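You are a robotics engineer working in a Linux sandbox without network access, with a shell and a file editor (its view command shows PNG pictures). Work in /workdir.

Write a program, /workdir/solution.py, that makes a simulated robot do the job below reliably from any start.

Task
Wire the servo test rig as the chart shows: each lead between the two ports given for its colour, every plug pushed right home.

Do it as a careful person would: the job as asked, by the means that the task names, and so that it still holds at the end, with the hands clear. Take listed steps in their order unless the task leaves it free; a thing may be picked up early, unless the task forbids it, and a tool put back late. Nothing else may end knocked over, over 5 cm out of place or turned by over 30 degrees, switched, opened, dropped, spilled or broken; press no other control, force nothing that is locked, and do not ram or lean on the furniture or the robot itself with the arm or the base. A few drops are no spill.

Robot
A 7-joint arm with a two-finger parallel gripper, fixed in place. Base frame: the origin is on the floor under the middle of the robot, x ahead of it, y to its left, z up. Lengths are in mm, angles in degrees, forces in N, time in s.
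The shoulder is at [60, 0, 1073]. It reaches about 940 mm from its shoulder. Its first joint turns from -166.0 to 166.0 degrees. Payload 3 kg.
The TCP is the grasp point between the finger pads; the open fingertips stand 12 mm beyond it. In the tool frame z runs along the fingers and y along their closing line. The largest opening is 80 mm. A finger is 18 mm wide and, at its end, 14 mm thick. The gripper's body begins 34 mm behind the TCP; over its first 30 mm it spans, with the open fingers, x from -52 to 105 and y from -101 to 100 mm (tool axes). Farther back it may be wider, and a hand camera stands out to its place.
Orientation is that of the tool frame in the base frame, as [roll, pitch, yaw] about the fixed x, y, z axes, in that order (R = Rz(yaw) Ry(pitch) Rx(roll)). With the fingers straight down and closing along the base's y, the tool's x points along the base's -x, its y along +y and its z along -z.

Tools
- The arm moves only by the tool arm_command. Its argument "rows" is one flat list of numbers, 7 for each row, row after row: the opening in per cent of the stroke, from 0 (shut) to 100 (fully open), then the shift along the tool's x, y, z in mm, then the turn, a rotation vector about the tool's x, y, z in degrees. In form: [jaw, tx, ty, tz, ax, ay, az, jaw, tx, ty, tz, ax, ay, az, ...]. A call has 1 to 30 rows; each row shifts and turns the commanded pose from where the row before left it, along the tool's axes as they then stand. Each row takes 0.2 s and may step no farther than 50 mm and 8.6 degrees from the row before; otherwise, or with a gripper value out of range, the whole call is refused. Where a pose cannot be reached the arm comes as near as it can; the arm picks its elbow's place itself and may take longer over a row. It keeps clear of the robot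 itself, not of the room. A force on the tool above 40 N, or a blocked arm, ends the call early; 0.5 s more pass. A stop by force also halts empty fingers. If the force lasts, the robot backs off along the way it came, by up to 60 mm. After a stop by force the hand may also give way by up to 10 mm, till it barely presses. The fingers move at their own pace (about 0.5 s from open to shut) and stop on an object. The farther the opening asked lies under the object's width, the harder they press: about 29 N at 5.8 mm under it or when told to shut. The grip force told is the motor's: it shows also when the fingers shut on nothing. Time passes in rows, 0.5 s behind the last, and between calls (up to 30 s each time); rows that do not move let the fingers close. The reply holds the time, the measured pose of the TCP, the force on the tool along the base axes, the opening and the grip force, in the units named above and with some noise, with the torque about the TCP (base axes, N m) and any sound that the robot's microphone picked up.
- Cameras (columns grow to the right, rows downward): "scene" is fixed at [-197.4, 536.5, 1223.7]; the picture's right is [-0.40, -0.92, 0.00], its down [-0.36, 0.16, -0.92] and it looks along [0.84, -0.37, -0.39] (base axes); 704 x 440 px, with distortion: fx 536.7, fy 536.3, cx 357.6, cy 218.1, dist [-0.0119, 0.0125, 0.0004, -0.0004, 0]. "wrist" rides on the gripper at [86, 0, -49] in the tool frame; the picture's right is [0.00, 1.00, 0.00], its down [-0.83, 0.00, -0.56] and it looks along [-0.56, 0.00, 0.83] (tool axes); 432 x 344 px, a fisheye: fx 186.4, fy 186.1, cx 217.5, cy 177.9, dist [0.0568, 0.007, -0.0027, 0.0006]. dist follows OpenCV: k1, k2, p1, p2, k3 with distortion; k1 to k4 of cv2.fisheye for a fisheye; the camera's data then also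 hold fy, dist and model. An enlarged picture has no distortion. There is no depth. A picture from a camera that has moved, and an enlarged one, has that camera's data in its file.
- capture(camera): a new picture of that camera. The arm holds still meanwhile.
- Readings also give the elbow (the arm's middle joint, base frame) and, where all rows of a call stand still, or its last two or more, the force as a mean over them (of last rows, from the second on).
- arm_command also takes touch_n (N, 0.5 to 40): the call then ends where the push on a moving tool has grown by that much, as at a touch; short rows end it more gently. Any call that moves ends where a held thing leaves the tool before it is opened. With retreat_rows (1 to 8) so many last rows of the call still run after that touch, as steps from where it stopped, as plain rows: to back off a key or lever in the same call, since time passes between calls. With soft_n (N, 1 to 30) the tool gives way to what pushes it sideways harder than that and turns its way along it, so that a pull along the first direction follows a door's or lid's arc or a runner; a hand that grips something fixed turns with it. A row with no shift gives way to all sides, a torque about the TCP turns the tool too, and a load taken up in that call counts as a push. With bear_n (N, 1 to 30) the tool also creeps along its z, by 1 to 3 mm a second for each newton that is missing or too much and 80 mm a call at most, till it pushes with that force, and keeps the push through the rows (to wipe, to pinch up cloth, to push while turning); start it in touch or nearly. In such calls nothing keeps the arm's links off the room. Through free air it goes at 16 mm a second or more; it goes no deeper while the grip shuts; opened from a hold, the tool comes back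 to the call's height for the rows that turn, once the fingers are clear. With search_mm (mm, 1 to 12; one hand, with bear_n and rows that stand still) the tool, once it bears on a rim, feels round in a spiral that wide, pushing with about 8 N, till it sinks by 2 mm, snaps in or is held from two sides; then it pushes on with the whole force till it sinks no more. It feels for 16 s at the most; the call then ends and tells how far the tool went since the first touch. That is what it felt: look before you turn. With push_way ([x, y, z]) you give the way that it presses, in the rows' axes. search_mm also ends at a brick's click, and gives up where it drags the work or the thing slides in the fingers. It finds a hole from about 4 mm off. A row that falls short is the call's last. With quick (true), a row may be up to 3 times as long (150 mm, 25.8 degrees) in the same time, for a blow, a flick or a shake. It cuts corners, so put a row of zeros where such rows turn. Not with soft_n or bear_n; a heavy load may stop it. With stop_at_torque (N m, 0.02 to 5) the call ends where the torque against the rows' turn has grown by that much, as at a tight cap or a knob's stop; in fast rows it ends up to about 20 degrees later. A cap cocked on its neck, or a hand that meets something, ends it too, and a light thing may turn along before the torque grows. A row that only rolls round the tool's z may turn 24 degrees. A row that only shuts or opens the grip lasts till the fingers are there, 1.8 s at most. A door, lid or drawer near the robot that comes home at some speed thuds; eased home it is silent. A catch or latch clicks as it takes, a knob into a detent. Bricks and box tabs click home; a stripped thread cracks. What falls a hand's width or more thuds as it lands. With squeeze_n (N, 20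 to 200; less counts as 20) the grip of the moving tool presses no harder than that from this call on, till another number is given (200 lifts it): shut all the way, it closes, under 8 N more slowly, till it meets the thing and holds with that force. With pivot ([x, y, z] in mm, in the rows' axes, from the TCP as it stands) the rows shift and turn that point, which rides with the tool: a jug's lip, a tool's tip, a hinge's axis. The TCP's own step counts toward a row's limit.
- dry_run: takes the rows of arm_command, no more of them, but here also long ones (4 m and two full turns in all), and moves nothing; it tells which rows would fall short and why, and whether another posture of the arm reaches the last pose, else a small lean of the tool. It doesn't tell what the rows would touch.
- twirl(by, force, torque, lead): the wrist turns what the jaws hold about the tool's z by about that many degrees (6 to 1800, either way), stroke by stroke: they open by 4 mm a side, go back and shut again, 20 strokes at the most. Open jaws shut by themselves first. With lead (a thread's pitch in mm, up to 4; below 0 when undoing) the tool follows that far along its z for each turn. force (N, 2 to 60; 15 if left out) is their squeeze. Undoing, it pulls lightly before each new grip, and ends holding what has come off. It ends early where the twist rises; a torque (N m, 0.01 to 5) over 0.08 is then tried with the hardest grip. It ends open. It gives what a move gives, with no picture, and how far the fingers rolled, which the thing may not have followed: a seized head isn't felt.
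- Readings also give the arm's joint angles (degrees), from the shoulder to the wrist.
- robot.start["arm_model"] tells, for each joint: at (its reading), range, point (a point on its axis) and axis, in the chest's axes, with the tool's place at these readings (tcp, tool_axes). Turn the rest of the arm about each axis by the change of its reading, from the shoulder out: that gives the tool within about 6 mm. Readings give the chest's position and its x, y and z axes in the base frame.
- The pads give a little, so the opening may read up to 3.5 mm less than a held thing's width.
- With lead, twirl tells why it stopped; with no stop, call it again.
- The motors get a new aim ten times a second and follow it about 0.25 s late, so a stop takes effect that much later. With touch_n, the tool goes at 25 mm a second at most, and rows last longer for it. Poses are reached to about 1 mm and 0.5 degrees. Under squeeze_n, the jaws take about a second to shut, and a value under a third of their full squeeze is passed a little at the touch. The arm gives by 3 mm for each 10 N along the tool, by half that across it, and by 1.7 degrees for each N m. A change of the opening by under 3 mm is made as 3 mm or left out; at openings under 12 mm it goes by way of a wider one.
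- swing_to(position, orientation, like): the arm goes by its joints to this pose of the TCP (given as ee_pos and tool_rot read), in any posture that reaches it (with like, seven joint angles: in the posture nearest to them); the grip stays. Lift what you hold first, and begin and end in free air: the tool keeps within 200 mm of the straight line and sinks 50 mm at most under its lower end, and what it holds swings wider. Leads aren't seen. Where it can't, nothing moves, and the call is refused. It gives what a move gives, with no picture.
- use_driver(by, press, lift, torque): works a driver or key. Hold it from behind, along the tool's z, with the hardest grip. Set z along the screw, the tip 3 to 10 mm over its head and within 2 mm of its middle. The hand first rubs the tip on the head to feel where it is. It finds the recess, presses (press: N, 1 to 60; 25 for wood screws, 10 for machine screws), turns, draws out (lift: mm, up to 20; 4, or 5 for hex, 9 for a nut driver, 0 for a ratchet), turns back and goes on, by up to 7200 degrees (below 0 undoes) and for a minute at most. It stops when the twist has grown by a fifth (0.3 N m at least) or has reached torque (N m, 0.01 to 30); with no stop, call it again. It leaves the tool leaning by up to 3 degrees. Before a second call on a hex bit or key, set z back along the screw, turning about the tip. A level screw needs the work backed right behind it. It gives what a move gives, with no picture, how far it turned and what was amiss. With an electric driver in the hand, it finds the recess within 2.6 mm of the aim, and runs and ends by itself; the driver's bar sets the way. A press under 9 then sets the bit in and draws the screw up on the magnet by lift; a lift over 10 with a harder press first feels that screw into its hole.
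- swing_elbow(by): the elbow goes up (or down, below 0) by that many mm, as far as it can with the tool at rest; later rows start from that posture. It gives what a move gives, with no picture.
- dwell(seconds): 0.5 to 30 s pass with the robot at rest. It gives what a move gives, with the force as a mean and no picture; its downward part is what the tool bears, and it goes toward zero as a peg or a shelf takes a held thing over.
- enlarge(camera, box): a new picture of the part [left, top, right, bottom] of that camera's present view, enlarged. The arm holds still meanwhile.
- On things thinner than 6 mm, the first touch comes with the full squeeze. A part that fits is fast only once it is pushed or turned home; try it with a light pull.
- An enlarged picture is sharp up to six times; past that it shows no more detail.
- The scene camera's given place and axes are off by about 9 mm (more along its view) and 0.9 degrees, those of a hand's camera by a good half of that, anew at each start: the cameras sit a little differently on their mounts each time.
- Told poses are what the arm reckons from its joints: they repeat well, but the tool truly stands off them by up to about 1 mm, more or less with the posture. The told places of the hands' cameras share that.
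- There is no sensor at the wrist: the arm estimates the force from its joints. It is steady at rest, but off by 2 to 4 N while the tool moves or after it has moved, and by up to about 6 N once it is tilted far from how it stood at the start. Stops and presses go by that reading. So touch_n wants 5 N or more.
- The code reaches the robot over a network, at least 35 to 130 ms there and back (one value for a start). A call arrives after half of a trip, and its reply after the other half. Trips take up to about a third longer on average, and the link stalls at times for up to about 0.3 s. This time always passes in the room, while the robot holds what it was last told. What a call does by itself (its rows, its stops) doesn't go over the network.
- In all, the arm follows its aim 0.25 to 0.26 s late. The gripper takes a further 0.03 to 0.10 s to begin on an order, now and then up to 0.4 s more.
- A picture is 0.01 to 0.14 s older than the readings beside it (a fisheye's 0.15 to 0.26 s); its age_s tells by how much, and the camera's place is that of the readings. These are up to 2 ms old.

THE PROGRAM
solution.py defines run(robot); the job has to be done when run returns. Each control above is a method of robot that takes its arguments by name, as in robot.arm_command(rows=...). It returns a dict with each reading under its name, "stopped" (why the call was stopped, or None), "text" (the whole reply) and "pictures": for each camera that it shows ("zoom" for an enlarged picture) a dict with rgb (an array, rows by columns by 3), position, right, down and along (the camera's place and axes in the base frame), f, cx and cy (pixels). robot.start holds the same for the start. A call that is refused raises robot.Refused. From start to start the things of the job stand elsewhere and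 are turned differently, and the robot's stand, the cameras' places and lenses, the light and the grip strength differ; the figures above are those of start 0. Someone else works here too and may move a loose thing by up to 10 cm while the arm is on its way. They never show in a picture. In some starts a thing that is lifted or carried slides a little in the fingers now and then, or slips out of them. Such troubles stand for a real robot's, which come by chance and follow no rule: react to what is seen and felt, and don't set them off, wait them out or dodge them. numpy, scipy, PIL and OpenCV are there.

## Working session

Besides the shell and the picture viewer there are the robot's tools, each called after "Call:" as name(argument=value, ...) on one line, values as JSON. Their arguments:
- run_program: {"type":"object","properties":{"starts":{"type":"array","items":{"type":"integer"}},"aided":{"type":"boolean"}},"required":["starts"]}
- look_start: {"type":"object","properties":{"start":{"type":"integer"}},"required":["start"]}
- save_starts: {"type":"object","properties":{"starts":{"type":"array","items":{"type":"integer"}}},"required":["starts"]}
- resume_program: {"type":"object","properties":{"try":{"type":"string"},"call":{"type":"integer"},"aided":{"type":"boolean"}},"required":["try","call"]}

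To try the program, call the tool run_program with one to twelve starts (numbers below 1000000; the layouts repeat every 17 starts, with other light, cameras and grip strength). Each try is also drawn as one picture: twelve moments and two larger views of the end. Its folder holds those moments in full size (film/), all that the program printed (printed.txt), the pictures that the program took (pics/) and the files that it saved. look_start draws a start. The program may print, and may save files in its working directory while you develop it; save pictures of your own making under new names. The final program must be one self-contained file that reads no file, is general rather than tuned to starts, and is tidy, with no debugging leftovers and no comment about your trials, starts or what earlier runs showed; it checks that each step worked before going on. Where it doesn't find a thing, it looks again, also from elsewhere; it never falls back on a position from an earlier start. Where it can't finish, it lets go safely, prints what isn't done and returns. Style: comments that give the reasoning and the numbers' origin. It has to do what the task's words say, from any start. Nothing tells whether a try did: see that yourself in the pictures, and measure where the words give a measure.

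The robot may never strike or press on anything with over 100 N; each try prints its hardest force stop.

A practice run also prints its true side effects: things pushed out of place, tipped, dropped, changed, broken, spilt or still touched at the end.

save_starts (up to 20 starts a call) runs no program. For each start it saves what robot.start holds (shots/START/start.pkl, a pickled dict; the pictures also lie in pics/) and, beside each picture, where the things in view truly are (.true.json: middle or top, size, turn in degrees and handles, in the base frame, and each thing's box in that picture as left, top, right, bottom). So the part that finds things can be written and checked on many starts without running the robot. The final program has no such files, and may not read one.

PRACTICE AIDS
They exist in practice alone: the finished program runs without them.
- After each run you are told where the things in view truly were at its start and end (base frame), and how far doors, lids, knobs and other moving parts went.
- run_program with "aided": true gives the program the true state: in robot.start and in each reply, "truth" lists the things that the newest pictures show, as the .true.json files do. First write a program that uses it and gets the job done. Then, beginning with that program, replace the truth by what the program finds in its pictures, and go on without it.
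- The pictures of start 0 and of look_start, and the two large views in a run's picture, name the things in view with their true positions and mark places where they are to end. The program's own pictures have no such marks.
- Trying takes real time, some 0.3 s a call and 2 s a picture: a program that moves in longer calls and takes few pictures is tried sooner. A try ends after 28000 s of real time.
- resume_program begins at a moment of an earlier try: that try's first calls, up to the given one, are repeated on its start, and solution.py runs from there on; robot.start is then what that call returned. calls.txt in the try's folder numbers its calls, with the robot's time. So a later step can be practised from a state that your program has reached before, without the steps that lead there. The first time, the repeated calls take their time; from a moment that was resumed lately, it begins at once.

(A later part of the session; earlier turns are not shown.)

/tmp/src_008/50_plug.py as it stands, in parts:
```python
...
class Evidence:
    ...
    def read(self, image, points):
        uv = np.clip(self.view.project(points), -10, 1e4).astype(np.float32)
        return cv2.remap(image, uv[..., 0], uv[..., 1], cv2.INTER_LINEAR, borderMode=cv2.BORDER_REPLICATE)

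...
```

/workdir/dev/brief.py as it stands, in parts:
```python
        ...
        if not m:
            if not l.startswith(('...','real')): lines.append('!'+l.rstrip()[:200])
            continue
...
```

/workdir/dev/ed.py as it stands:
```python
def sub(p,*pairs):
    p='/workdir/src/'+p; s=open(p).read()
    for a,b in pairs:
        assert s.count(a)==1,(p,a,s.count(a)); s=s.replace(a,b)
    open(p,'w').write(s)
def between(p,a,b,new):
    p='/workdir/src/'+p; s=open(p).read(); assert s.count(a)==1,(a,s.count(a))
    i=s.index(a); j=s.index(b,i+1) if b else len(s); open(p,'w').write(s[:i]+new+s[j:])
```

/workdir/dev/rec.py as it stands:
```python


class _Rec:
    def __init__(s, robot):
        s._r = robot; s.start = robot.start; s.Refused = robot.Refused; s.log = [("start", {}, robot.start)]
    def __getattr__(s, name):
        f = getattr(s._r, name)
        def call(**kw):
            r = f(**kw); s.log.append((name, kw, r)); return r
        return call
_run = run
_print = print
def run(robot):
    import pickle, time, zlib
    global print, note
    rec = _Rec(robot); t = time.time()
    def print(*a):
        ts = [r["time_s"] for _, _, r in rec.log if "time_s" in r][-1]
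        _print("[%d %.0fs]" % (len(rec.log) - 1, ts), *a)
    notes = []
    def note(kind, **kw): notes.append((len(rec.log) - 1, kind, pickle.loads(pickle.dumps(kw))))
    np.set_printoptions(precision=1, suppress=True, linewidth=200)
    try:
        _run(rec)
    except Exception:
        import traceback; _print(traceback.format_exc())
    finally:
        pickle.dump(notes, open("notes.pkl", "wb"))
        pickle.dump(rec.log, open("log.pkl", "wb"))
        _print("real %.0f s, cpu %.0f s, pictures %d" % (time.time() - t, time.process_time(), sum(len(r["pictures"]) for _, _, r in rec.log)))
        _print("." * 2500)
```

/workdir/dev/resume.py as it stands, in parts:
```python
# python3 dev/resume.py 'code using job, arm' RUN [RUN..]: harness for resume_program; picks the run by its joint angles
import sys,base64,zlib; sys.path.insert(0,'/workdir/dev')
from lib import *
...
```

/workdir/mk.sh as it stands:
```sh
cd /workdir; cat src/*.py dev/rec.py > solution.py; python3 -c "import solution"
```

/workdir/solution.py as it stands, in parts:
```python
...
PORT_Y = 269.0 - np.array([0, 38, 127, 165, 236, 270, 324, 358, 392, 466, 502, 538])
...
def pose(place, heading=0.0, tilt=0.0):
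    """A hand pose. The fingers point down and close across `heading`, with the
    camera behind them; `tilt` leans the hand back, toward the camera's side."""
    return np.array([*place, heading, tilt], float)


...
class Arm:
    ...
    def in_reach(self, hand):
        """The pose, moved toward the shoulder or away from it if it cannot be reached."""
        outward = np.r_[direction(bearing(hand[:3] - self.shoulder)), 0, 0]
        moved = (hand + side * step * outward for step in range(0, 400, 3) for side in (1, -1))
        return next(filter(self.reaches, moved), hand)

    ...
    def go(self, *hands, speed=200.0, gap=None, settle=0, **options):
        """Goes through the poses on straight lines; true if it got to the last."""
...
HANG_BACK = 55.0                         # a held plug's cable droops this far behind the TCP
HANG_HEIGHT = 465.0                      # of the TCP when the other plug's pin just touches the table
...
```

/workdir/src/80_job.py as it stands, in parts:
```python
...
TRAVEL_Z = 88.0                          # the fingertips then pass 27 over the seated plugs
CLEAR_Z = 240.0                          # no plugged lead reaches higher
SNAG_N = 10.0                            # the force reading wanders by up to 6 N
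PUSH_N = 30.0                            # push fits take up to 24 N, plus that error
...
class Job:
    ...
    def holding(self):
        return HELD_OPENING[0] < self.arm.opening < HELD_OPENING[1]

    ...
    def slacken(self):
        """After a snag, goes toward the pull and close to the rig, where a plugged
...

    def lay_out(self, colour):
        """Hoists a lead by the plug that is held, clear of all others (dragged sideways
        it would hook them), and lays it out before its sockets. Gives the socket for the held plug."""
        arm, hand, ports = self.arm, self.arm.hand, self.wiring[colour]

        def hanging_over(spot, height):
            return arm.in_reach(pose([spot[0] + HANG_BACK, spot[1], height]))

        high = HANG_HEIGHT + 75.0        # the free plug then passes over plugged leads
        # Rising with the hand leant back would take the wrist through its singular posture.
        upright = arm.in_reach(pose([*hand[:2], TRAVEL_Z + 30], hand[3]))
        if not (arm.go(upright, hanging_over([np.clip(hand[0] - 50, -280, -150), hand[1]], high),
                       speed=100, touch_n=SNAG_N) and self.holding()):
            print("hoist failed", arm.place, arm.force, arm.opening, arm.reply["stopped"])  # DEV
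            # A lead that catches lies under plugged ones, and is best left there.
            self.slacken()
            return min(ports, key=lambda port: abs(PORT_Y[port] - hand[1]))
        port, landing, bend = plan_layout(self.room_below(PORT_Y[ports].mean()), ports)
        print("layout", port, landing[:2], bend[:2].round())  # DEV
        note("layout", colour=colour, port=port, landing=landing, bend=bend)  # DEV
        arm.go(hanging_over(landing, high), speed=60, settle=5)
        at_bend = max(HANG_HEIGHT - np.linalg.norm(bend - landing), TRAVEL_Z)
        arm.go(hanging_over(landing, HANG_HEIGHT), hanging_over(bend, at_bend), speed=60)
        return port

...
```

View /workdir/v/a.png

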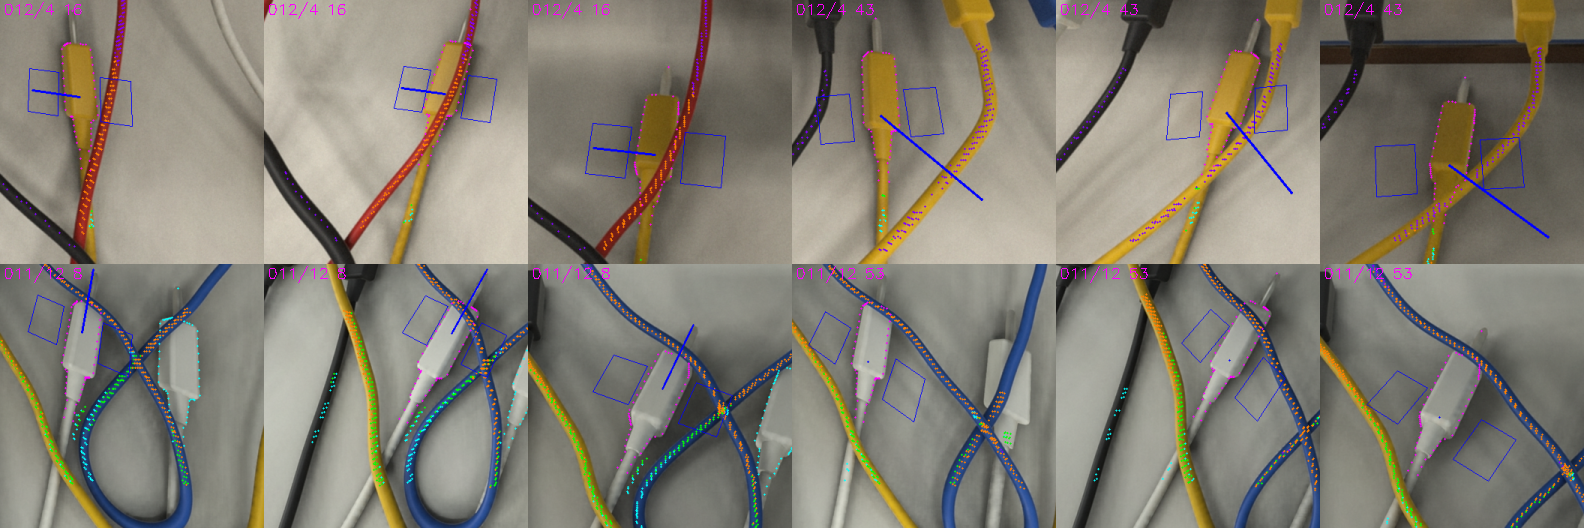

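```bash
cd /workdir && cat > /tmp/e3.py <<'EOF'
import sys; sys.path.insert(0,'/workdir/dev')
from ed import *
between('80_job.py','    def lay_out(self, colour):','        port, landing, bend = plan_layout','''    def hoist(self):
        """Lifts a lead by the plug that is held, clear of all others (dragged sideways
        it would hook them). True if it hangs free."""
        arm = self.arm
        # A plugged lead that lies across the cable is lifted with it. Away from the
        # rig it comes taut; close to the rig it has the slack to slide down.
        for x in (np.clip(arm.hand[0], -225, -95), -50):
            hand = arm.hand
            if self.holding() and arm.go(arm.in_reach(pose([*hand[:2], TRAVEL_Z + 30], hand[3])),
                                         arm.in_reach(pose([x, hand[1], HOIST_Z])), speed=100, touch_n=SNAG_N):
                return self.holding()
            print("hoist failed", arm.place, arm.force, arm.opening, arm.reply["stopped"])  # DEV
            self.slacken()
        return False

    def lay_out(self, colour):
        """Lays the held lead out before its sockets. Gives the socket for the held plug."""
        arm, ports = self.arm, self.wiring[colour]

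        def hanging_over(spot, height):
            return arm.in_reach(pose([spot[0] + HANG_BACK, spot[1], height]))

        if not self.hoist():
            return min(ports, key=lambda port: abs(PORT_Y[port] - arm.hand[1]))
''')
sub('80_job.py',('hanging_over(landing, high)','hanging_over(landing, HOIST_Z)'),
('SNAG_N = 10.0 ','HOIST_Z = HANG_HEIGHT + 75.0             # the free plug then passes over plugged leads\nSNAG_N = 10.0 '))
EOF
python3 /tmp/e3.py && sed -i 's/_print("." \* 2500)/_print(" " * 2500 + ".")/' dev/rec.py && python3 dev/resume.py 'c={"009_start12":"white"}.get(name,"yellow"); job.survey([c],0); job.wire(c)
for p in sorted(job.filled): job.check(p)' 009_start12 009_start4 009_start15 && python3 -c "import ast;ast.parse(open('solution.py').read())"
```

```text
(no output)
```

Call:
resume_program(try="009_start4", call=314, aided=true)

```text
start 4: the program ran to its end; ended at 960 s after 96 calls; force stops 0; side effects: none; picture: runs/013_start4/film.png
truly, at the start (base frame, mm): green test lead middle [355.0, 391.0, 742.0]; green test plug middle [466.0, 465.0, 746.0], turned -66.0 degrees; green test plug middle [484.0, 422.0, 746.0], turned -67.0 degrees; red test lead middle [478.0, 279.0, 743.0]; red test plug middle [532.0, 403.0, 746.0], turned -33.0 degrees; red test plug middle [561.0, 369.0, 746.0], turned -27.0 degrees; yellow test lead middle [460.0, 215.0, 743.0]; yellow test plug middle [571.0, 281.0, 746.0], turned -70.0 degrees; yellow test plug middle [582.0, 267.0, 746.0], turned -58.0 degrees; black test lead middle [569.0, 221.0, 742.0]; black test plug middle [676.0, 299.0, 746.0], turned -71.0 degrees; black test plug middle [691.0, 255.0, 746.0], turned -71.0 degrees; white test lead middle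 [646.0, 45.0, 742.0]; white test plug middle [729.0, 153.0, 746.0], turned -40.0 degrees; white test plug middle [751.0, 119.0, 746.0], turned -48.0 degrees; blue test lead middle [710.0, 23.0, 744.0]
truly, at the end (base frame, mm): green test lead middle [730.0, 95.0, 756.0]; green test plug middle [793.0, 212.0, 783.0], turned -45.0 degrees; green test plug middle [845.0, 159.0, 783.0], turned -45.0 degrees; red test lead middle [483.0, 346.0, 766.0]; red test plug middle [606.0, 399.0, 783.0], turned -45.0 degrees; red test plug middle [543.0, 462.0, 783.0], turned 135.0 degrees; yellow test lead middle [736.0, 104.0, 759.0]; yellow test plug middle [745.0, 260.0, 783.0], turned -45.0 degrees; yellow test plug middle [896.0, 108.0, 783.0], turned -45.0 degrees; black test lead middle [536.0, 319.0, 772.0]; black test plug middle [516.0, 489.0, 783.0], turned -45.0 degrees; black test plug middle [706.0, 298.0, 783.0], turned -46.0 degrees; white test lead middle [574.0, 259.0, 760.0]; white test plug middle [683.0, 322.0, 783.0], turned -45.0 degrees; white test plug middle [632.0, 372.0, 783.0], turned -45.0 degrees; blue test lead middle [739.0, 109.0, 761.0]
                                                                                                                                                                                                                                                                                                                                                                                                                                                                                                                                                                                                                                                                                                                                                                                                                                                                                                                                                                                                                                                                                                                                                                                                                                                            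                                                                                                                                                                                                                                                                                                                                                                                                                                                                                                                                                                                                                                                                                                                                                                                                                                                                                                                                                                                                                                                                                                                                                                                                                                                                                                                                      .
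```

Call:
resume_program(try="009_start12", call=173, aided=true)

```text
start 12: the program ran to its end; ended at 655 s after 106 calls; force stops 0; side effects: none; picture: runs/014_start12/film.png
truly, at the start (base frame, mm): green test lead middle [339.0, 423.0, 742.0]; green test plug middle [435.0, 515.0, 746.0], turned -56.0 degrees; green test plug middle [461.0, 476.0, 746.0], turned -56.0 degrees; red test lead middle [503.0, 293.0, 742.0]; red test plug middle [565.0, 407.0, 746.0], turned -39.0 degrees; red test plug middle [601.0, 379.0, 746.0], turned -39.0 degrees; yellow test lead middle [503.0, 192.0, 742.0]; yellow test plug middle [589.0, 294.0, 746.0], turned -50.0 degrees; yellow test plug middle [618.0, 258.0, 746.0], turned -50.0 degrees; black test lead middle [605.0, 112.0, 743.0]; black test plug middle [680.0, 224.0, 746.0], turned -43.0 degrees; black test plug middle [707.0, 185.0, 746.0], turned -41.0 degrees; white test lead middle [610.0, 47.0, 743.0]; white test plug middle [718.0, 116.0, 746.0], turned -68.0 degrees; white test plug middle [743.0, 81.0, 746.0], turned -66.0 degrees; blue test lead middle [714.0, 38.0, 742.0]
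truly, at the end (base frame, mm): green test lead middle [339.0, 423.0, 742.0]; green test plug middle [435.0, 515.0, 746.0], turned -56.0 degrees; green test plug middle [461.0, 476.0, 746.0], turned -56.0 degrees; red test lead middle [488.0, 342.0, 757.0]; red test plug middle [543.0, 462.0, 783.0], turned -45.0 degrees; red test plug middle [606.0, 399.0, 783.0], turned -45.0 degrees; yellow test lead middle [735.0, 101.0, 763.0]; yellow test plug middle [745.0, 259.0, 783.0], turned -45.0 degrees; yellow test plug middle [896.0, 109.0, 783.0], turned -45.0 degrees; black test lead middle [676.0, 138.0, 744.0]; black test plug middle [695.0, 266.0, 747.0], turned 178.0 degrees; black test plug middle [743.0, 237.0, 746.0], turned 135.0 degrees; white test lead middle [561.0, 265.0, 758.0]; white test plug middle [632.0, 372.0, 783.0], turned -45.0 degrees; white test plug middle [683.0, 322.0, 783.0], turned -45.0 degrees; blue test lead middle [744.0, 101.0, 758.0]
                                                                                                                                                                                                                                                                                                                                                                                                                                                                                                                                                                                                                                                                                                                                                                                                                                                                                                                                                                                                                                                                                                                                                                                                                                                                                                                                                                                                                                                                     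                                                                                                                                                                                                                                                                                                                                                                                                                                                                                                                                                                                                                                                                                                                                                                                                                                                                                                                                                                                                                                                                                                                             .
```

```bash
cd /workdir; python3 dev/brief.py 013,014 -a | cut -c1-620
```

```text
## 013_start4 960s yel
 |resumed 009_start4 314 {0, 1, 2, 3, 4, 5, 7, 8, 9, 10}!
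4 yellow [6, 11] |10 -42 0 [-153 96 14 -35 0] c8.3 back 47 NOTFINAL |16 -7 0 [-101 160 16 -7 20] c2.5 sweep back 45 |28 -42 0 [-153 96 14 -35 0] c8.3 back 47 NOTFINAL |11.1 |hoist failed [-156.1 167.9 120] [5.9 0.2 -3.6] 11.1 TOUCH! |slacken True [-65.7 168.7 88.8] [-0.8 0.1 -1] 11.1! |l6 [-140 -270] |e-1.2 |s[-0.4 -1.3 0.3]
53 yellow [11] |59 -7 0 [-193 -231 16 -55 20] c0.5 |11.1 |e-2.6 |s[-2.4 -4.1 -0.2]
!                                                                                                                                                                                                        
## 014_start12 655s whi
 |resumed 009_start12 173 {1, 2, 6, 7, 10, 11}!
2 white [3, 4] |8 2 0 [-133 -136 14 -23 0] c3.8 sweep back 29 |14 -4 0 [-147 -177 14 -22 0] c3.6 sweep back 30 |down [0.5 0.1 10.4] [1.6 0.6 2.7] TOUCH
41 white [3, 4] |47 -10 0 [-144 -132 14 -23 0] c1.4 back 31 |11.2 |hoist failed [-178.1 -113.3 122.4] [6.2 -1.3 -3.3] 11.0 TOUCH! |slacken True [-61.3 -125 88.9] [1.1 -0.6 1] 11.0! |l3 [-140 20] |e11.0 |s[-4 -0.4 0.5] NOSNAP sank |b[-2.9 -0.8 0.2] NOSNAP |s[1.6 0.6 1.9]
71 white [4] |77 -4 0 [-169 -48 14 -44 0] c0.0 back 4 |11.2 |e9.5 |b[-0.9 -0.5 -1.2]
!                                                                                                                                                                                                        
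```

```bash
cd /workdir && sed -i "s/if not l.startswith(('...','real'))/if not l.startswith(('...','real','      '))/" dev/brief.py && sh mk.sh && python3 -c "import ast;ast.parse(open('solution.py').read())"
```

```text
(no output)
```

Call:
run_program(starts=[17,18,19,20,21,22,24,27,28,30,32,46], aided=true)

```text
start 17: the program ran to its end; ended at 909 s after 379 calls; force stops 0; side effects: none; picture: runs/015_start17/film.png
truly, at the start (base frame, mm): green test lead middle [336.0, 365.0, 742.0]; green test plug middle [396.0, 484.0, 746.0], turned -36.0 degrees; green test plug middle [433.0, 457.0, 746.0], turned -36.0 degrees; red test lead middle [359.0, 255.0, 742.0]; red test plug middle [420.0, 370.0, 746.0], turned -38.0 degrees; red test plug middle [457.0, 341.0, 746.0], turned -38.0 degrees; yellow test lead middle [475.0, 144.0, 742.0]; yellow test plug middle [525.0, 268.0, 746.0], turned -32.0 degrees; yellow test plug middle [564.0, 243.0, 746.0], turned -32.0 degrees; black test lead middle [585.0, 104.0, 744.0]; black test plug middle [631.0, 228.0, 746.0], turned -30.0 degrees; black test plug middle [668.0, 202.0, 746.0], turned -29.0 degrees; white test lead middle [615.0, 60.0, 742.0]; white test plug middle [698.0, 163.0, 746.0], turned -44.0 degrees; white test plug middle [728.0, 130.0, 746.0], turned -49.0 degrees; blue test lead middle [681.0, -88.0, 742.0]
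truly, at the end (base frame, mm): green test lead middle [659.0, 104.0, 757.0]; green test plug middle [775.0, 159.0, 783.0], turned -45.0 degrees; green test plug middle [722.0, 212.0, 783.0], turned -45.0 degrees; red test lead middle [418.0, 341.0, 758.0]; red test plug middle [472.0, 462.0, 783.0], turned -45.0 degrees; red test plug middle [535.0, 399.0, 783.0], turned -45.0 degrees; yellow test lead middle [670.0, 101.0, 761.0]; yellow test plug middle [826.0, 109.0, 783.0], turned 135.0 degrees; yellow test plug middle [674.0, 260.0, 783.0], turned -45.0 degrees; black test lead middle [467.0, 319.0, 763.0]; black test plug middle [445.0, 489.0, 783.0], turned -45.0 degrees; black test plug middle [636.0, 298.0, 783.0], turned -45.0 degrees; white test lead middle [510.0, 254.0, 756.0]; white test plug middle [612.0, 322.0, 783.0], turned -45.0 degrees; white test plug middle [562.0, 372.0, 783.0], turned -45.0 degrees; blue test lead middle [667.0, 96.0, 759.0]
                                                                                                                                                                                                                                                                                                                                                                                                                                                                                                                                                                                                                                                                                                                                                                                                                                                                                                                                                                                                                                                                                                                                                                                                                                                                                                                                                                                                                                                                      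                                                                                                                                                                                                                                                                                                                                                                                                                                                                                                                                                                                                                                                                                                                                                                                                                                                                                                                                                                                                                                                                                                                            .

start 18: the program ran to its end; ended at 1293 s after 569 calls; force stops 0; side effects: none; picture: runs/015_start18/film.png
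truly, at the start (base frame, mm): green test lead middle [349.0, 349.0, 743.0]; green test plug middle [409.0, 469.0, 746.0], turned -36.0 degrees; green test plug middle [445.0, 440.0, 746.0], turned -38.0 degrees; red test lead middle [393.0, 301.0, 743.0]; red test plug middle [483.0, 386.0, 746.0], turned -58.0 degrees; red test plug middle [512.0, 363.0, 746.0], turned -55.0 degrees; yellow test lead middle [421.0, 226.0, 742.0]; yellow test plug middle [523.0, 312.0, 746.0], turned -60.0 degrees; yellow test plug middle [546.0, 273.0, 746.0], turned -60.0 degrees; black test lead middle [513.0, 135.0, 742.0]; black test plug middle [592.0, 239.0, 746.0], turned -47.0 degrees; black test plug middle [623.0, 205.0, 746.0], turned -47.0 degrees; white test lead middle [673.0, 50.0, 742.0]; white test plug middle [720.0, 174.0, 746.0], turned -31.0 degrees; white test plug middle [760.0, 151.0, 746.0], turned -31.0 degrees; blue test lead middle [738.0, -76.0, 742.0]
truly, at the end (base frame, mm): green test lead middle [659.0, 103.0, 764.0]; green test plug middle [775.0, 159.0, 783.0], turned -96.0 degrees; green test plug middle [722.0, 212.0, 783.0], turned -45.0 degrees; red test lead middle [419.0, 340.0, 761.0]; red test plug middle [535.0, 399.0, 783.0], turned 135.0 degrees; red test plug middle [472.0, 462.0, 783.0], turned 135.0 degrees; yellow test lead middle [663.0, 109.0, 759.0]; yellow test plug middle [674.0, 260.0, 783.0], turned -45.0 degrees; yellow test plug middle [825.0, 109.0, 783.0], turned -15.0 degrees; black test lead middle [472.0, 323.0, 768.0]; black test plug middle [636.0, 298.0, 783.0], turned -45.0 degrees; black test plug middle [445.0, 489.0, 783.0], turned -62.0 degrees; white test lead middle [509.0, 255.0, 756.0]; white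 test plug middle [612.0, 322.0, 783.0], turned -45.0 degrees; white test plug middle [562.0, 372.0, 783.0], turned -45.0 degrees; blue test lead middle [659.0, 102.0, 760.0]
                                                                                                                                                                                                                                                                                                                                                                                                                                                                                                                                                                                                                                                                                                                                                                                                                                                                                                                                                                                                                                                                                                                                                                                                                                                                                                                                                                                                                                                                                                                                                                                                                                                                                                                                                                                                                                                                                                                                                                                                                                                                                                                                                                                                                                                                                                                 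                                                                                                                                                                                                                                                                                 .

start 19: the program ran to its end; ended at 1687 s after 757 calls; force stops 0; side effects: none; picture: runs/015_start19/film.png
truly, at the start (base frame, mm): green test lead middle [405.0, 339.0, 742.0]; green test plug middle [432.0, 469.0, 746.0], turned -22.0 degrees; green test plug middle [475.0, 452.0, 746.0], turned -22.0 degrees; red test lead middle [393.0, 256.0, 745.0]; red test plug middle [471.0, 364.0, 746.0], turned -45.0 degrees; red test plug middle [521.0, 299.0, 750.0], turned -62.0 degrees; yellow test lead middle [502.0, 270.0, 742.0]; yellow test plug middle [624.0, 324.0, 746.0], turned -73.0 degrees; yellow test plug middle [635.0, 278.0, 746.0], turned -76.0 degrees; black test lead middle [566.0, 158.0, 742.0]; black test plug middle [680.0, 221.0, 746.0], turned -71.0 degrees; black test plug middle [695.0, 177.0, 746.0], turned -71.0 degrees; white test lead middle [743.0, 5.0, 742.0]; white test plug middle [739.0, 136.0, 746.0], turned -10.0 degrees; white test plug middle [784.0, 133.0, 746.0], turned -9.0 degrees; blue test lead middle [714.0, -21.0, 745.0]
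truly, at the end (base frame, mm): green test lead middle [750.0, 87.0, 769.0]; green test plug middle [793.0, 212.0, 783.0], turned 135.0 degrees; green test plug middle [845.0, 159.0, 783.0], turned -45.0 degrees; red test lead middle [484.0, 344.0, 759.0]; red test plug middle [543.0, 462.0, 783.0], turned -45.0 degrees; red test plug middle [606.0, 399.0, 783.0], turned -45.0 degrees; yellow test lead middle [732.0, 115.0, 758.0]; yellow test plug middle [745.0, 260.0, 783.0], turned -45.0 degrees; yellow test plug middle [896.0, 109.0, 783.0], turned -40.0 degrees; black test lead middle [535.0, 324.0, 763.0]; black test plug middle [707.0, 298.0, 783.0], turned -45.0 degrees; black test plug middle [516.0, 489.0, 783.0], turned 135.0 degrees; white test lead middle [570.0, 266.0, 756.0]; white test plug middle [683.0, 322.0, 783.0], turned -45.0 degrees; white test plug middle [632.0, 372.0, 783.0], turned -45.0 degrees; blue test lead middle [748.0, 104.0, 767.0]
                                                                                                                                                                                                                                                                                                                                                                                                                                                                                                                                                                                                                                                                                                                                                                                                                                                                                                                                                                                                                                                                                                                                                                                                                                                                                                                                                                                                                                                                      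                                                                                                                                                                                                                                                                                                                                                                                                                                                                                                                                                                                                                                                                                                                                                                                                                                                                                                                                                                                                                                                                                                                            .

start 20: the program ran to its end; ended at 1049 s after 431 calls; force stops 0; side effects: none; picture: runs/015_start20/film.png
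truly, at the start (base frame, mm): green test lead middle [409.0, 2.0, 745.0]; green test plug middle [506.0, 86.0, 746.0], turned -63.0 degrees; green test plug middle [539.0, 48.0, 746.0], turned -63.0 degrees; red test lead middle [410.0, -30.0, 744.0]; red test plug middle [550.0, -13.0, 746.0], turned -90.0 degrees; red test plug middle [525.0, -58.0, 746.0], turned -82.0 degrees; yellow test lead middle [452.0, -97.0, 742.0]; yellow test plug middle [585.0, -96.0, 746.0], turned -100.0 degrees; yellow test plug middle [577.0, -142.0, 746.0], turned -100.0 degrees; black test lead middle [436.0, -216.0, 742.0]; black test plug middle [566.0, -213.0, 746.0], turned -98.0 degrees; black test plug middle [559.0, -258.0, 746.0], turned -99.0 degrees; white test lead middle [432.0, -315.0, 743.0]; white test plug middle [563.0, -326.0, 746.0], turned -108.0 degrees; white test plug middle [549.0, -370.0, 746.0], turned -108.0 degrees; blue test lead middle [341.0, -381.0, 742.0]
truly, at the end (base frame, mm): green test lead middle [483.0, -358.0, 765.0]; green test plug middle [611.0, -385.0, 783.0], turned 90.0 degrees; green test plug middle [611.0, -311.0, 783.0], turned 90.0 degrees; red test lead middle [493.0, -2.0, 759.0]; red test plug middle [610.0, -46.0, 783.0], turned -90.0 degrees; red test plug middle [610.0, 43.0, 783.0], turned -90.0 degrees; yellow test lead middle [492.0, -354.0, 762.0]; yellow test plug middle [610.0, -243.0, 783.0], turned -89.0 degrees; yellow test plug middle [610.0, -457.0, 783.0], turned -90.0 degrees; black test lead middle [507.0, -55.0, 761.0]; black test plug middle [610.0, 81.0, 783.0], turned -90.0 degrees; black test plug middle [611.0, -189.0, 783.0], turned -90.0 degrees; white test lead middle [493.0, -126.0, 763.0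]; white test plug middle [611.0, -155.0, 783.0], turned -95.0 degrees; white test plug middle [611.0, -84.0, 783.0], turned -90.0 degrees; blue test lead middle [497.0, -354.0, 763.0]
                                                                                                                                                                                                                                                                                                                                                                                                                                                                                                                                                                                                                                                                                                                                                                                                                                                                                                                                                                                                                                                                                                                                                                                                                                                                                                                                                                                                                                                                                                                                                                                                                                                                                                                                                                                                                                                                                                                                                                                                                                                                                                                                                                                                                                                                                                       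                                                                                                                                                                                                                                                                                           .

start 21: the program ran to its end; ended at 1058 s after 428 calls; force stops 0; side effects: none; picture: runs/015_start21/film.png
truly, at the start (base frame, mm): green test lead middle [355.0, 391.0, 742.0]; green test plug middle [466.0, 465.0, 746.0], turned -66.0 degrees; green test plug middle [484.0, 422.0, 746.0], turned -67.0 degrees; red test lead middle [478.0, 279.0, 743.0]; red test plug middle [532.0, 403.0, 746.0], turned -33.0 degrees; red test plug middle [561.0, 369.0, 746.0], turned -27.0 degrees; yellow test lead middle [460.0, 215.0, 743.0]; yellow test plug middle [571.0, 281.0, 746.0], turned -70.0 degrees; yellow test plug middle [582.0, 267.0, 746.0], turned -58.0 degrees; black test lead middle [569.0, 221.0, 742.0]; black test plug middle [676.0, 299.0, 746.0], turned -71.0 degrees; black test plug middle [691.0, 255.0, 746.0], turned -71.0 degrees; white test lead middle [646.0, 45.0, 742.0]; white test plug middle [729.0, 153.0, 746.0], turned -40.0 degrees; white test plug middle [751.0, 119.0, 746.0], turned -48.0 degrees; blue test lead middle [710.0, 23.0, 744.0]
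truly, at the end (base frame, mm): green test lead middle [746.0, 89.0, 762.0]; green test plug middle [845.0, 159.0, 783.0], turned -45.0 degrees; green test plug middle [793.0, 212.0, 783.0], turned -45.0 degrees; red test lead middle [487.0, 343.0, 757.0]; red test plug middle [543.0, 462.0, 783.0], turned -45.0 degrees; red test plug middle [606.0, 399.0, 783.0], turned -45.0 degrees; yellow test lead middle [737.0, 100.0, 762.0]; yellow test plug middle [745.0, 259.0, 783.0], turned -44.0 degrees; yellow test plug middle [896.0, 109.0, 783.0], turned -46.0 degrees; black test lead middle [540.0, 318.0, 761.0]; black test plug middle [516.0, 489.0, 783.0], turned -45.0 degrees; black test plug middle [707.0, 298.0, 783.0], turned -45.0 degrees; white test lead middle [572.0, 264.0, 756.0]; white test plug middle [683.0, 322.0, 783.0], turned -45.0 degrees; white test plug middle [632.0, 372.0, 783.0], turned -45.0 degrees; blue test lead middle [734.0, 99.0, 758.0]
                                                                                                                                                                                                                                                                                                                                                                                                                                                                                                                                                                                                                                                                                                                                                                                                                                                                                                                                                                                                                                                                                                                                                                                                                                                                                                                                                                                                                                                                       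                                                                                                                                                                                                                                                                                                                                                                                                                                                                                                                                                                                                                                                                                                                                                                                                                                                                                                                                                                                                                                                                                                                           .

start 22: the program ran to its end; ended at 1007 s after 391 calls; force stops 0; side effects: none; picture: runs/015_start22/film.png
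truly, at the start (base frame, mm): green test lead middle [336.0, 526.0, 742.0]; green test plug middle [358.0, 657.0, 746.0], turned -19.0 degrees; green test plug middle [401.0, 642.0, 746.0], turned -19.0 degrees; red test lead middle [338.0, 314.0, 742.0]; red test plug middle [409.0, 424.0, 746.0], turned -42.0 degrees; red test plug middle [434.0, 400.0, 746.0], turned -38.0 degrees; yellow test lead middle [428.0, 404.0, 743.0]; yellow test plug middle [529.0, 488.0, 746.0], turned -59.0 degrees; yellow test plug middle [553.0, 448.0, 746.0], turned -59.0 degrees; black test lead middle [474.0, 325.0, 742.0]; black test plug middle [593.0, 367.0, 746.0], turned -83.0 degrees; black test plug middle [609.0, 323.0, 746.0], turned -83.0 degrees; white test lead middle [631.0, 212.0, 742.0]; white test plug middle [695.0, 329.0, 746.0], turned -38.0 degrees; white test plug middle [731.0, 300.0, 746.0], turned -38.0 degrees; blue test lead middle [711.0, 27.0, 742.0]
truly, at the end (base frame, mm): green test lead middle [661.0, 235.0, 758.0]; green test plug middle [722.0, 353.0, 783.0], turned -45.0 degrees; green test plug middle [775.0, 301.0, 783.0], turned -45.0 degrees; red test lead middle [416.0, 495.0, 758.0]; red test plug middle [535.0, 541.0, 783.0], turned -45.0 degrees; red test plug middle [472.0, 603.0, 783.0], turned -45.0 degrees; yellow test lead middle [660.0, 253.0, 761.0]; yellow test plug middle [825.0, 250.0, 783.0], turned -45.0 degrees; yellow test plug middle [674.0, 401.0, 783.0], turned 135.0 degrees; black test lead middle [470.0, 461.0, 768.0]; black test plug middle [636.0, 439.0, 783.0], turned -45.0 degrees; black test plug middle [445.0, 630.0, 783.0], turned 135.0 degrees; white test lead middle [494.0, 403.0, 757.0]; white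 test plug middle [562.0, 514.0, 783.0], turned -45.0 degrees; white test plug middle [612.0, 463.0, 783.0], turned -45.0 degrees; blue test lead middle [668.0, 250.0, 766.0]
                                                                                                                                                                                                                                                                                                                                                                                                                                                                                                                                                                                                                                                                                                                                                                                                                                                                                                                                                                                                                                                                                                                                                                                                                                                                                                                                                                                                                                                                                                                                                                                                                                                                                                                                                                                                                                                                                                                                                                                                                                                                                                                                                                                                                                                                                                                 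                                                                                                                                                                                                                                                                                 .

start 24: the program ran to its end; ended at 1455 s after 660 calls; force stops 0; side effects: none; picture: runs/015_start24/film.png
truly, at the start (base frame, mm): green test lead middle [433.0, 177.0, 742.0]; green test plug middle [556.0, 227.0, 746.0], turned -78.0 degrees; green test plug middle [566.0, 182.0, 746.0], turned -78.0 degrees; red test lead middle [346.0, 97.0, 742.0]; red test plug middle [476.0, 85.0, 746.0], turned -105.0 degrees; red test plug middle [464.0, 41.0, 746.0], turned -105.0 degrees; yellow test lead middle [368.0, -19.0, 742.0]; yellow test plug middle [501.0, -4.0, 746.0], turned -93.0 degrees; yellow test plug middle [498.0, -49.0, 746.0], turned -93.0 degrees; black test lead middle [375.0, -193.0, 742.0]; black test plug middle [490.0, -131.0, 746.0], turned -72.0 degrees; black test plug middle [504.0, -175.0, 746.0], turned -72.0 degrees; white test lead middle [494.0, -184.0, 745.0]; white test plug middle [584.0, -92.0, 746.0], turned -93.0 degrees; white test plug middle [581.0, -138.0, 746.0], turned -93.0 degrees; blue test lead middle [428.0, -465.0, 741.0]
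truly, at the end (base frame, mm): green test lead middle [489.0, -242.0, 760.0]; green test plug middle [611.0, -285.0, 783.0], turned -90.0 degrees; green test plug middle [611.0, -211.0, 783.0], turned -90.0 degrees; red test lead middle [493.0, 92.0, 759.0]; red test plug middle [610.0, 54.0, 783.0], turned -90.0 degrees; red test plug middle [610.0, 143.0, 783.0], turned -90.0 degrees; yellow test lead middle [493.0, -251.0, 758.0]; yellow test plug middle [611.0, -143.0, 783.0], turned -90.0 degrees; yellow test plug middle [611.0, -357.0, 783.0], turned -90.0 degrees; black test lead middle [512.0, 48.0, 764.0]; black test plug middle [611.0, -89.0, 783.0], turned -162.0 degrees; black test plug middle [610.0, 181.0, 783.0], turned -90.0 degrees; white test lead middle [531.0, -95.0, 762.0]; white test plug middle [610.0, 16.0, 783.0], turned -90.0 degrees; white test plug middle [610.0, -55.0, 783.0], turned -90.0 degrees; blue test lead middle [488.0, -251.0, 761.0]
                                                                                                                                                                                                                                                                                                                                                                                                                                                                                                                                                                                                                                                                                                                                                                                                                                                                                                                                                                                                                                                                                                                                                                                                                                                                                                                                                                                                                                                                 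                                                                                                                                                                                                                                                                                                                                                                                                                                                                                                                                                                                                                                                                                                                                                                                                                                                                                                                                                                                                                                                                                                                                 .

start 27: the program ran to its end; ended at 1153 s after 466 calls; force stops 0; side effects: none; picture: runs/015_start27/film.png
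truly, at the start (base frame, mm): green test lead middle [415.0, -234.0, 742.0]; green test plug middle [491.0, -344.0, 746.0], turned -155.0 degrees; green test plug middle [449.0, -363.0, 746.0], turned -155.0 degrees; red test lead middle [198.0, -299.0, 742.0]; red test plug middle [315.0, -356.0, 746.0], turned -126.0 degrees; red test plug middle [288.0, -393.0, 746.0], turned -126.0 degrees; yellow test lead middle [247.0, -399.0, 742.0]; yellow test plug middle [378.0, -418.0, 746.0], turned -134.0 degrees; yellow test plug middle [346.0, -451.0, 746.0], turned -134.0 degrees; black test lead middle [93.0, -437.0, 742.0]; black test plug middle [196.0, -517.0, 746.0], turned -138.0 degrees; black test plug middle [162.0, -548.0, 746.0], turned -138.0 degrees; white test lead middle [59.0, -550.0, 742.0]; white test plug middle [171.0, -621.0, 746.0], turned -132.0 degrees; white test plug middle [140.0, -655.0, 746.0], turned -132.0 degrees; blue test lead middle [-39.0, -587.0, 742.0]
truly, at the end (base frame, mm): green test lead middle [106.0, -584.0, 765.0]; green test plug middle [159.0, -704.0, 783.0], turned -135.0 degrees; green test plug middle [212.0, -652.0, 783.0], turned -135.0 degrees; red test lead middle [340.0, -348.0, 758.0]; red test plug middle [462.0, -401.0, 783.0], turned -135.0 degrees; red test plug middle [399.0, -464.0, 783.0], turned -135.0 degrees; yellow test lead middle [118.0, -614.0, 764.0]; yellow test plug middle [108.0, -755.0, 783.0], turned 45.0 degrees; yellow test plug middle [260.0, -604.0, 783.0], turned -135.0 degrees; black test lead middle [321.0, -397.0, 770.0]; black test plug middle [298.0, -565.0, 783.0], turned 45.0 degrees; black test plug middle [489.0, -374.0, 783.0], turned -135.0 degrees; white test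 lead middle [262.0, -430.0, 757.0]; white test plug middle [322.0, -541.0, 783.0], turned -135.0 degrees; white test plug middle [372.0, -491.0, 783.0], turned -135.0 degrees; blue test lead middle [96.0, -593.0, 762.0]
                                                                                                                                                                                                                                                                                                                                                                                                                                                                                                                                                                                                                                                                                                                                                                                                                                                                                                                                                                                                                                                                                                                                                                                                                                                                                                                                                                                                                                                                                                                                                                                                                                                                                                                                                                                                                                                                                                                                                                                                                                                                                                                                                                                                                                                                   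                                                                                                                                                                                                                                                                                                                               .

start 28: the program ran to its end; ended at 1520 s after 620 calls; force stops 1, the hardest at 40 N; side effects: none; picture: runs/015_start28/film.png
truly, at the start (base frame, mm): green test lead middle [303.0, -210.0, 742.0]; green test plug middle [395.0, -305.0, 746.0], turned -146.0 degrees; green test plug middle [359.0, -330.0, 746.0], turned -144.0 degrees; red test lead middle [208.0, -297.0, 742.0]; red test plug middle [330.0, -330.0, 746.0], turned -124.0 degrees; red test plug middle [302.0, -400.0, 746.0], turned -127.0 degrees; yellow test lead middle [267.0, -374.0, 743.0]; yellow test plug middle [368.0, -458.0, 746.0], turned -140.0 degrees; yellow test plug middle [337.0, -489.0, 746.0], turned -140.0 degrees; black test lead middle [78.0, -536.0, 742.0]; black test plug middle [199.0, -585.0, 746.0], turned -122.0 degrees; black test plug middle [175.0, -624.0, 746.0], turned -122.0 degrees; white test lead middle [-24.0, -544.0, 742.0]; white test plug middle [76.0, -632.0, 746.0], turned -141.0 degrees; white test plug middle [40.0, -661.0, 746.0], turned -141.0 degrees; blue test lead middle [-17.0, -688.0, 742.0]
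truly, at the end (base frame, mm): green test lead middle [54.0, -639.0, 768.0]; green test plug middle [124.0, -739.0, 783.0], turned -135.0 degrees; green test plug middle [176.0, -687.0, 783.0], turned -69.0 degrees; red test lead middle [311.0, -376.0, 760.0]; red test plug middle [427.0, -437.0, 783.0], turned -135.0 degrees; red test plug middle [364.0, -500.0, 783.0], turned -135.0 degrees; yellow test lead middle [69.0, -665.0, 757.0]; yellow test plug middle [73.0, -790.0, 783.0], turned -135.0 degrees; yellow test plug middle [224.0, -639.0, 783.0], turned -135.0 degrees; black test lead middle [287.0, -437.0, 759.0]; black test plug middle [263.0, -601.0, 783.0], turned 45.0 degrees; black test plug middle [454.0, -410.0, 783.0], turned -135.0 degrees; white test lead middle [229.0, -462.0, 758.0]; white test plug middle [287.0, -576.0, 783.0], turned -135.0 degrees; white test plug middle [337.0, -526.0, 783.0], turned -134.0 degrees; blue test lead middle [65.0, -628.0, 756.0]
                                                                                                                                                                                                                                                                                                                                                                                                                                                                                                                                                                                                                                                                                                                                                                                                                                                                                                                                                                                                                                                                                                                                                                                                                                                                                                                                                                                                                                                  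                                                                                                                                                                                                                                                                                                                                                                                                                                                                                                                                                                                                                                                                                                                                                                                                                                                                                                                                                                                                                                                                                                                                                .

start 30: the program ran to its end; ended at 972 s after 390 calls; force stops 0; side effects: none; picture: runs/015_start30/film.png
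truly, at the start (base frame, mm): green test lead middle [330.0, 161.0, 742.0]; green test plug middle [456.0, 117.0, 746.0], turned -119.0 degrees; green test plug middle [434.0, 77.0, 746.0], turned -119.0 degrees; red test lead middle [409.0, 33.0, 744.0]; red test plug middle [537.0, 72.0, 746.0], turned -79.0 degrees; red test plug middle [533.0, 46.0, 746.0], turned -76.0 degrees; yellow test lead middle [452.0, -7.0, 742.0]; yellow test plug middle [584.0, 1.0, 746.0], turned -97.0 degrees; yellow test plug middle [580.0, -43.0, 746.0], turned -94.0 degrees; black test lead middle [380.0, -241.0, 743.0]; black test plug middle [502.0, -185.0, 746.0], turned -73.0 degrees; black test plug middle [506.0, -229.0, 746.0], turned -75.0 degrees; white test lead middle [432.0, -301.0, 744.0]; white test plug middle [562.0, -286.0, 746.0], turned -91.0 degrees; white test plug middle [564.0, -332.0, 746.0], turned -93.0 degrees; blue test lead middle [331.0, -437.0, 742.0]
truly, at the end (base frame, mm): green test lead middle [482.0, -300.0, 762.0]; green test plug middle [610.0, -261.0, 783.0], turned -86.0 degrees; green test plug middle [610.0, -335.0, 783.0], turned -90.0 degrees; red test lead middle [494.0, 57.0, 759.0]; red test plug middle [610.0, 4.0, 783.0], turned -90.0 degrees; red test plug middle [610.0, 93.0, 783.0], turned -90.0 degrees; yellow test lead middle [497.0, -295.0, 761.0]; yellow test plug middle [610.0, -407.0, 783.0], turned -90.0 degrees; yellow test plug middle [610.0, -193.0, 783.0], turned 90.0 degrees; black test lead middle [506.0, -8.0, 762.0]; black test plug middle [610.0, 131.0, 783.0], turned -90.0 degrees; black test plug middle [610.0, -139.0, 783.0], turned -90.0 degrees; white test lead middle [484.0, -62.0, 756.0]; white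 test plug middle [610.0, -34.0, 783.0], turned -90.0 degrees; white test plug middle [610.0, -105.0, 783.0], turned -90.0 degrees; blue test lead middle [488.0, -303.0, 764.0]
                                                                                                                                                                                                                                                                                                                                                                                                                                                                                                                                                                                                                                                                                                                                                                                                                                                                                                                                                                                                                                                                                                                                                                                                                                                                                                                                                                                                                                                                                                                                                                                                                                                                                                                                                                                                                                                                                                                                                                                                                                                                                                                                                                                                                                                                                                               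                                                                                                                                                                                                                                                                                   .

start 32: the program ran to its end; ended at 1799 s after 838 calls; force stops 0; side effects: none; picture: runs/015_start32/film.png
truly, at the start (base frame, mm): green test lead middle [239.0, 517.0, 742.0]; green test plug middle [330.0, 614.0, 746.0], turned -53.0 degrees; green test plug middle [358.0, 578.0, 746.0], turned -53.0 degrees; red test lead middle [367.0, 356.0, 744.0]; red test plug middle [357.0, 486.0, 746.0], turned -6.0 degrees; red test plug middle [403.0, 481.0, 746.0], turned -6.0 degrees; yellow test lead middle [392.0, 325.0, 744.0]; yellow test plug middle [470.0, 435.0, 746.0], turned -43.0 degrees; yellow test plug middle [501.0, 401.0, 746.0], turned -45.0 degrees; black test lead middle [480.0, 282.0, 742.0]; black test plug middle [560.0, 385.0, 746.0], turned -48.0 degrees; black test plug middle [591.0, 351.0, 746.0], turned -48.0 degrees; white test lead middle [505.0, 219.0, 742.0]; white test plug middle [602.0, 310.0, 746.0], turned -57.0 degrees; white test plug middle [628.0, 271.0, 746.0], turned -57.0 degrees; blue test lead middle [594.0, 72.0, 742.0]
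truly, at the end (base frame, mm): green test lead middle [590.0, 235.0, 757.0]; green test plug middle [652.0, 353.0, 783.0], turned -45.0 degrees; green test plug middle [704.0, 301.0, 783.0], turned -45.0 degrees; red test lead middle [346.0, 496.0, 762.0]; red test plug middle [464.0, 541.0, 783.0], turned -45.0 degrees; red test plug middle [401.0, 603.0, 783.0], turned 129.0 degrees; yellow test lead middle [595.0, 244.0, 760.0]; yellow test plug middle [603.0, 401.0, 783.0], turned -45.0 degrees; yellow test plug middle [755.0, 250.0, 783.0], turned -45.0 degrees; black test lead middle [397.0, 460.0, 762.0]; black test plug middle [374.0, 630.0, 783.0], turned -45.0 degrees; black test plug middle [565.0, 440.0, 783.0], turned -45.0 degrees; white test lead middle [420.0, 406.0, 758.0]; white test plug middle [491.0, 514.0, 783.0], turned -45.0 degrees; white test plug middle [541.0, 463.0, 783.0], turned -45.0 degrees; blue test lead middle [601.0, 246.0, 762.0]
                                                                                                                                                                                                                                                                                                                                                                                                                                                                                                                                                                                                                                                                                                                                                                                                                                                                                                                                                                                                                                                                                                                                                                                                                                                                                                                                                                                                                                                                     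                                                                                                                                                                                                                                                                                                                                                                                                                                                                                                                                                                                                                                                                                                                                                                                                                                                                                                                                                                                                                                                                                                                             .

start 46: the program ran to its end; ended at 939 s after 384 calls; force stops 0; side effects: none; picture: runs/015_start46/film.png
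truly, at the start (base frame, mm): green test lead middle [339.0, 423.0, 742.0]; green test plug middle [435.0, 515.0, 746.0], turned -56.0 degrees; green test plug middle [461.0, 476.0, 746.0], turned -56.0 degrees; red test lead middle [503.0, 293.0, 742.0]; red test plug middle [565.0, 407.0, 746.0], turned -39.0 degrees; red test plug middle [601.0, 379.0, 746.0], turned -39.0 degrees; yellow test lead middle [503.0, 192.0, 742.0]; yellow test plug middle [589.0, 294.0, 746.0], turned -50.0 degrees; yellow test plug middle [618.0, 258.0, 746.0], turned -50.0 degrees; black test lead middle [605.0, 112.0, 743.0]; black test plug middle [680.0, 224.0, 746.0], turned -43.0 degrees; black test plug middle [707.0, 185.0, 746.0], turned -41.0 degrees; white test lead middle [610.0, 47.0, 743.0]; white test plug middle [718.0, 116.0, 746.0], turned -68.0 degrees; white test plug middle [743.0, 81.0, 746.0], turned -66.0 degrees; blue test lead middle [714.0, 38.0, 742.0]
truly, at the end (base frame, mm): green test lead middle [732.0, 91.0, 762.0]; green test plug middle [793.0, 212.0, 783.0], turned -45.0 degrees; green test plug middle [845.0, 159.0, 783.0], turned -45.0 degrees; red test lead middle [491.0, 340.0, 757.0]; red test plug middle [543.0, 462.0, 783.0], turned -45.0 degrees; red test plug middle [606.0, 399.0, 783.0], turned -45.0 degrees; yellow test lead middle [734.0, 106.0, 765.0]; yellow test plug middle [745.0, 259.0, 783.0], turned -45.0 degrees; yellow test plug middle [896.0, 109.0, 783.0], turned -46.0 degrees; black test lead middle [540.0, 318.0, 765.0]; black test plug middle [707.0, 298.0, 783.0], turned 135.0 degrees; black test plug middle [516.0, 489.0, 783.0], turned 135.0 degrees; white test lead middle [582.0, 253.0, 756.0]; white test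 plug middle [683.0, 322.0, 783.0], turned -45.0 degrees; white test plug middle [633.0, 372.0, 783.0], turned -45.0 degrees; blue test lead middle [833.0, 119.0, 763.0]
                                                                                                                                                                                                                                                                                                                                                                                                                                                                                                                                                                                                                                                                                                                                                                                                                                                                                                                                                                                                                                                                                                                                                                                                                                                                                                                                                                                                                                                                                                                                                                                                                                                                                                                                                                                                                                                                                                                                                                                                                                                                                                                                                                                                                                                                                                                      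                                                                                                                                                                                                                                                                            .
```

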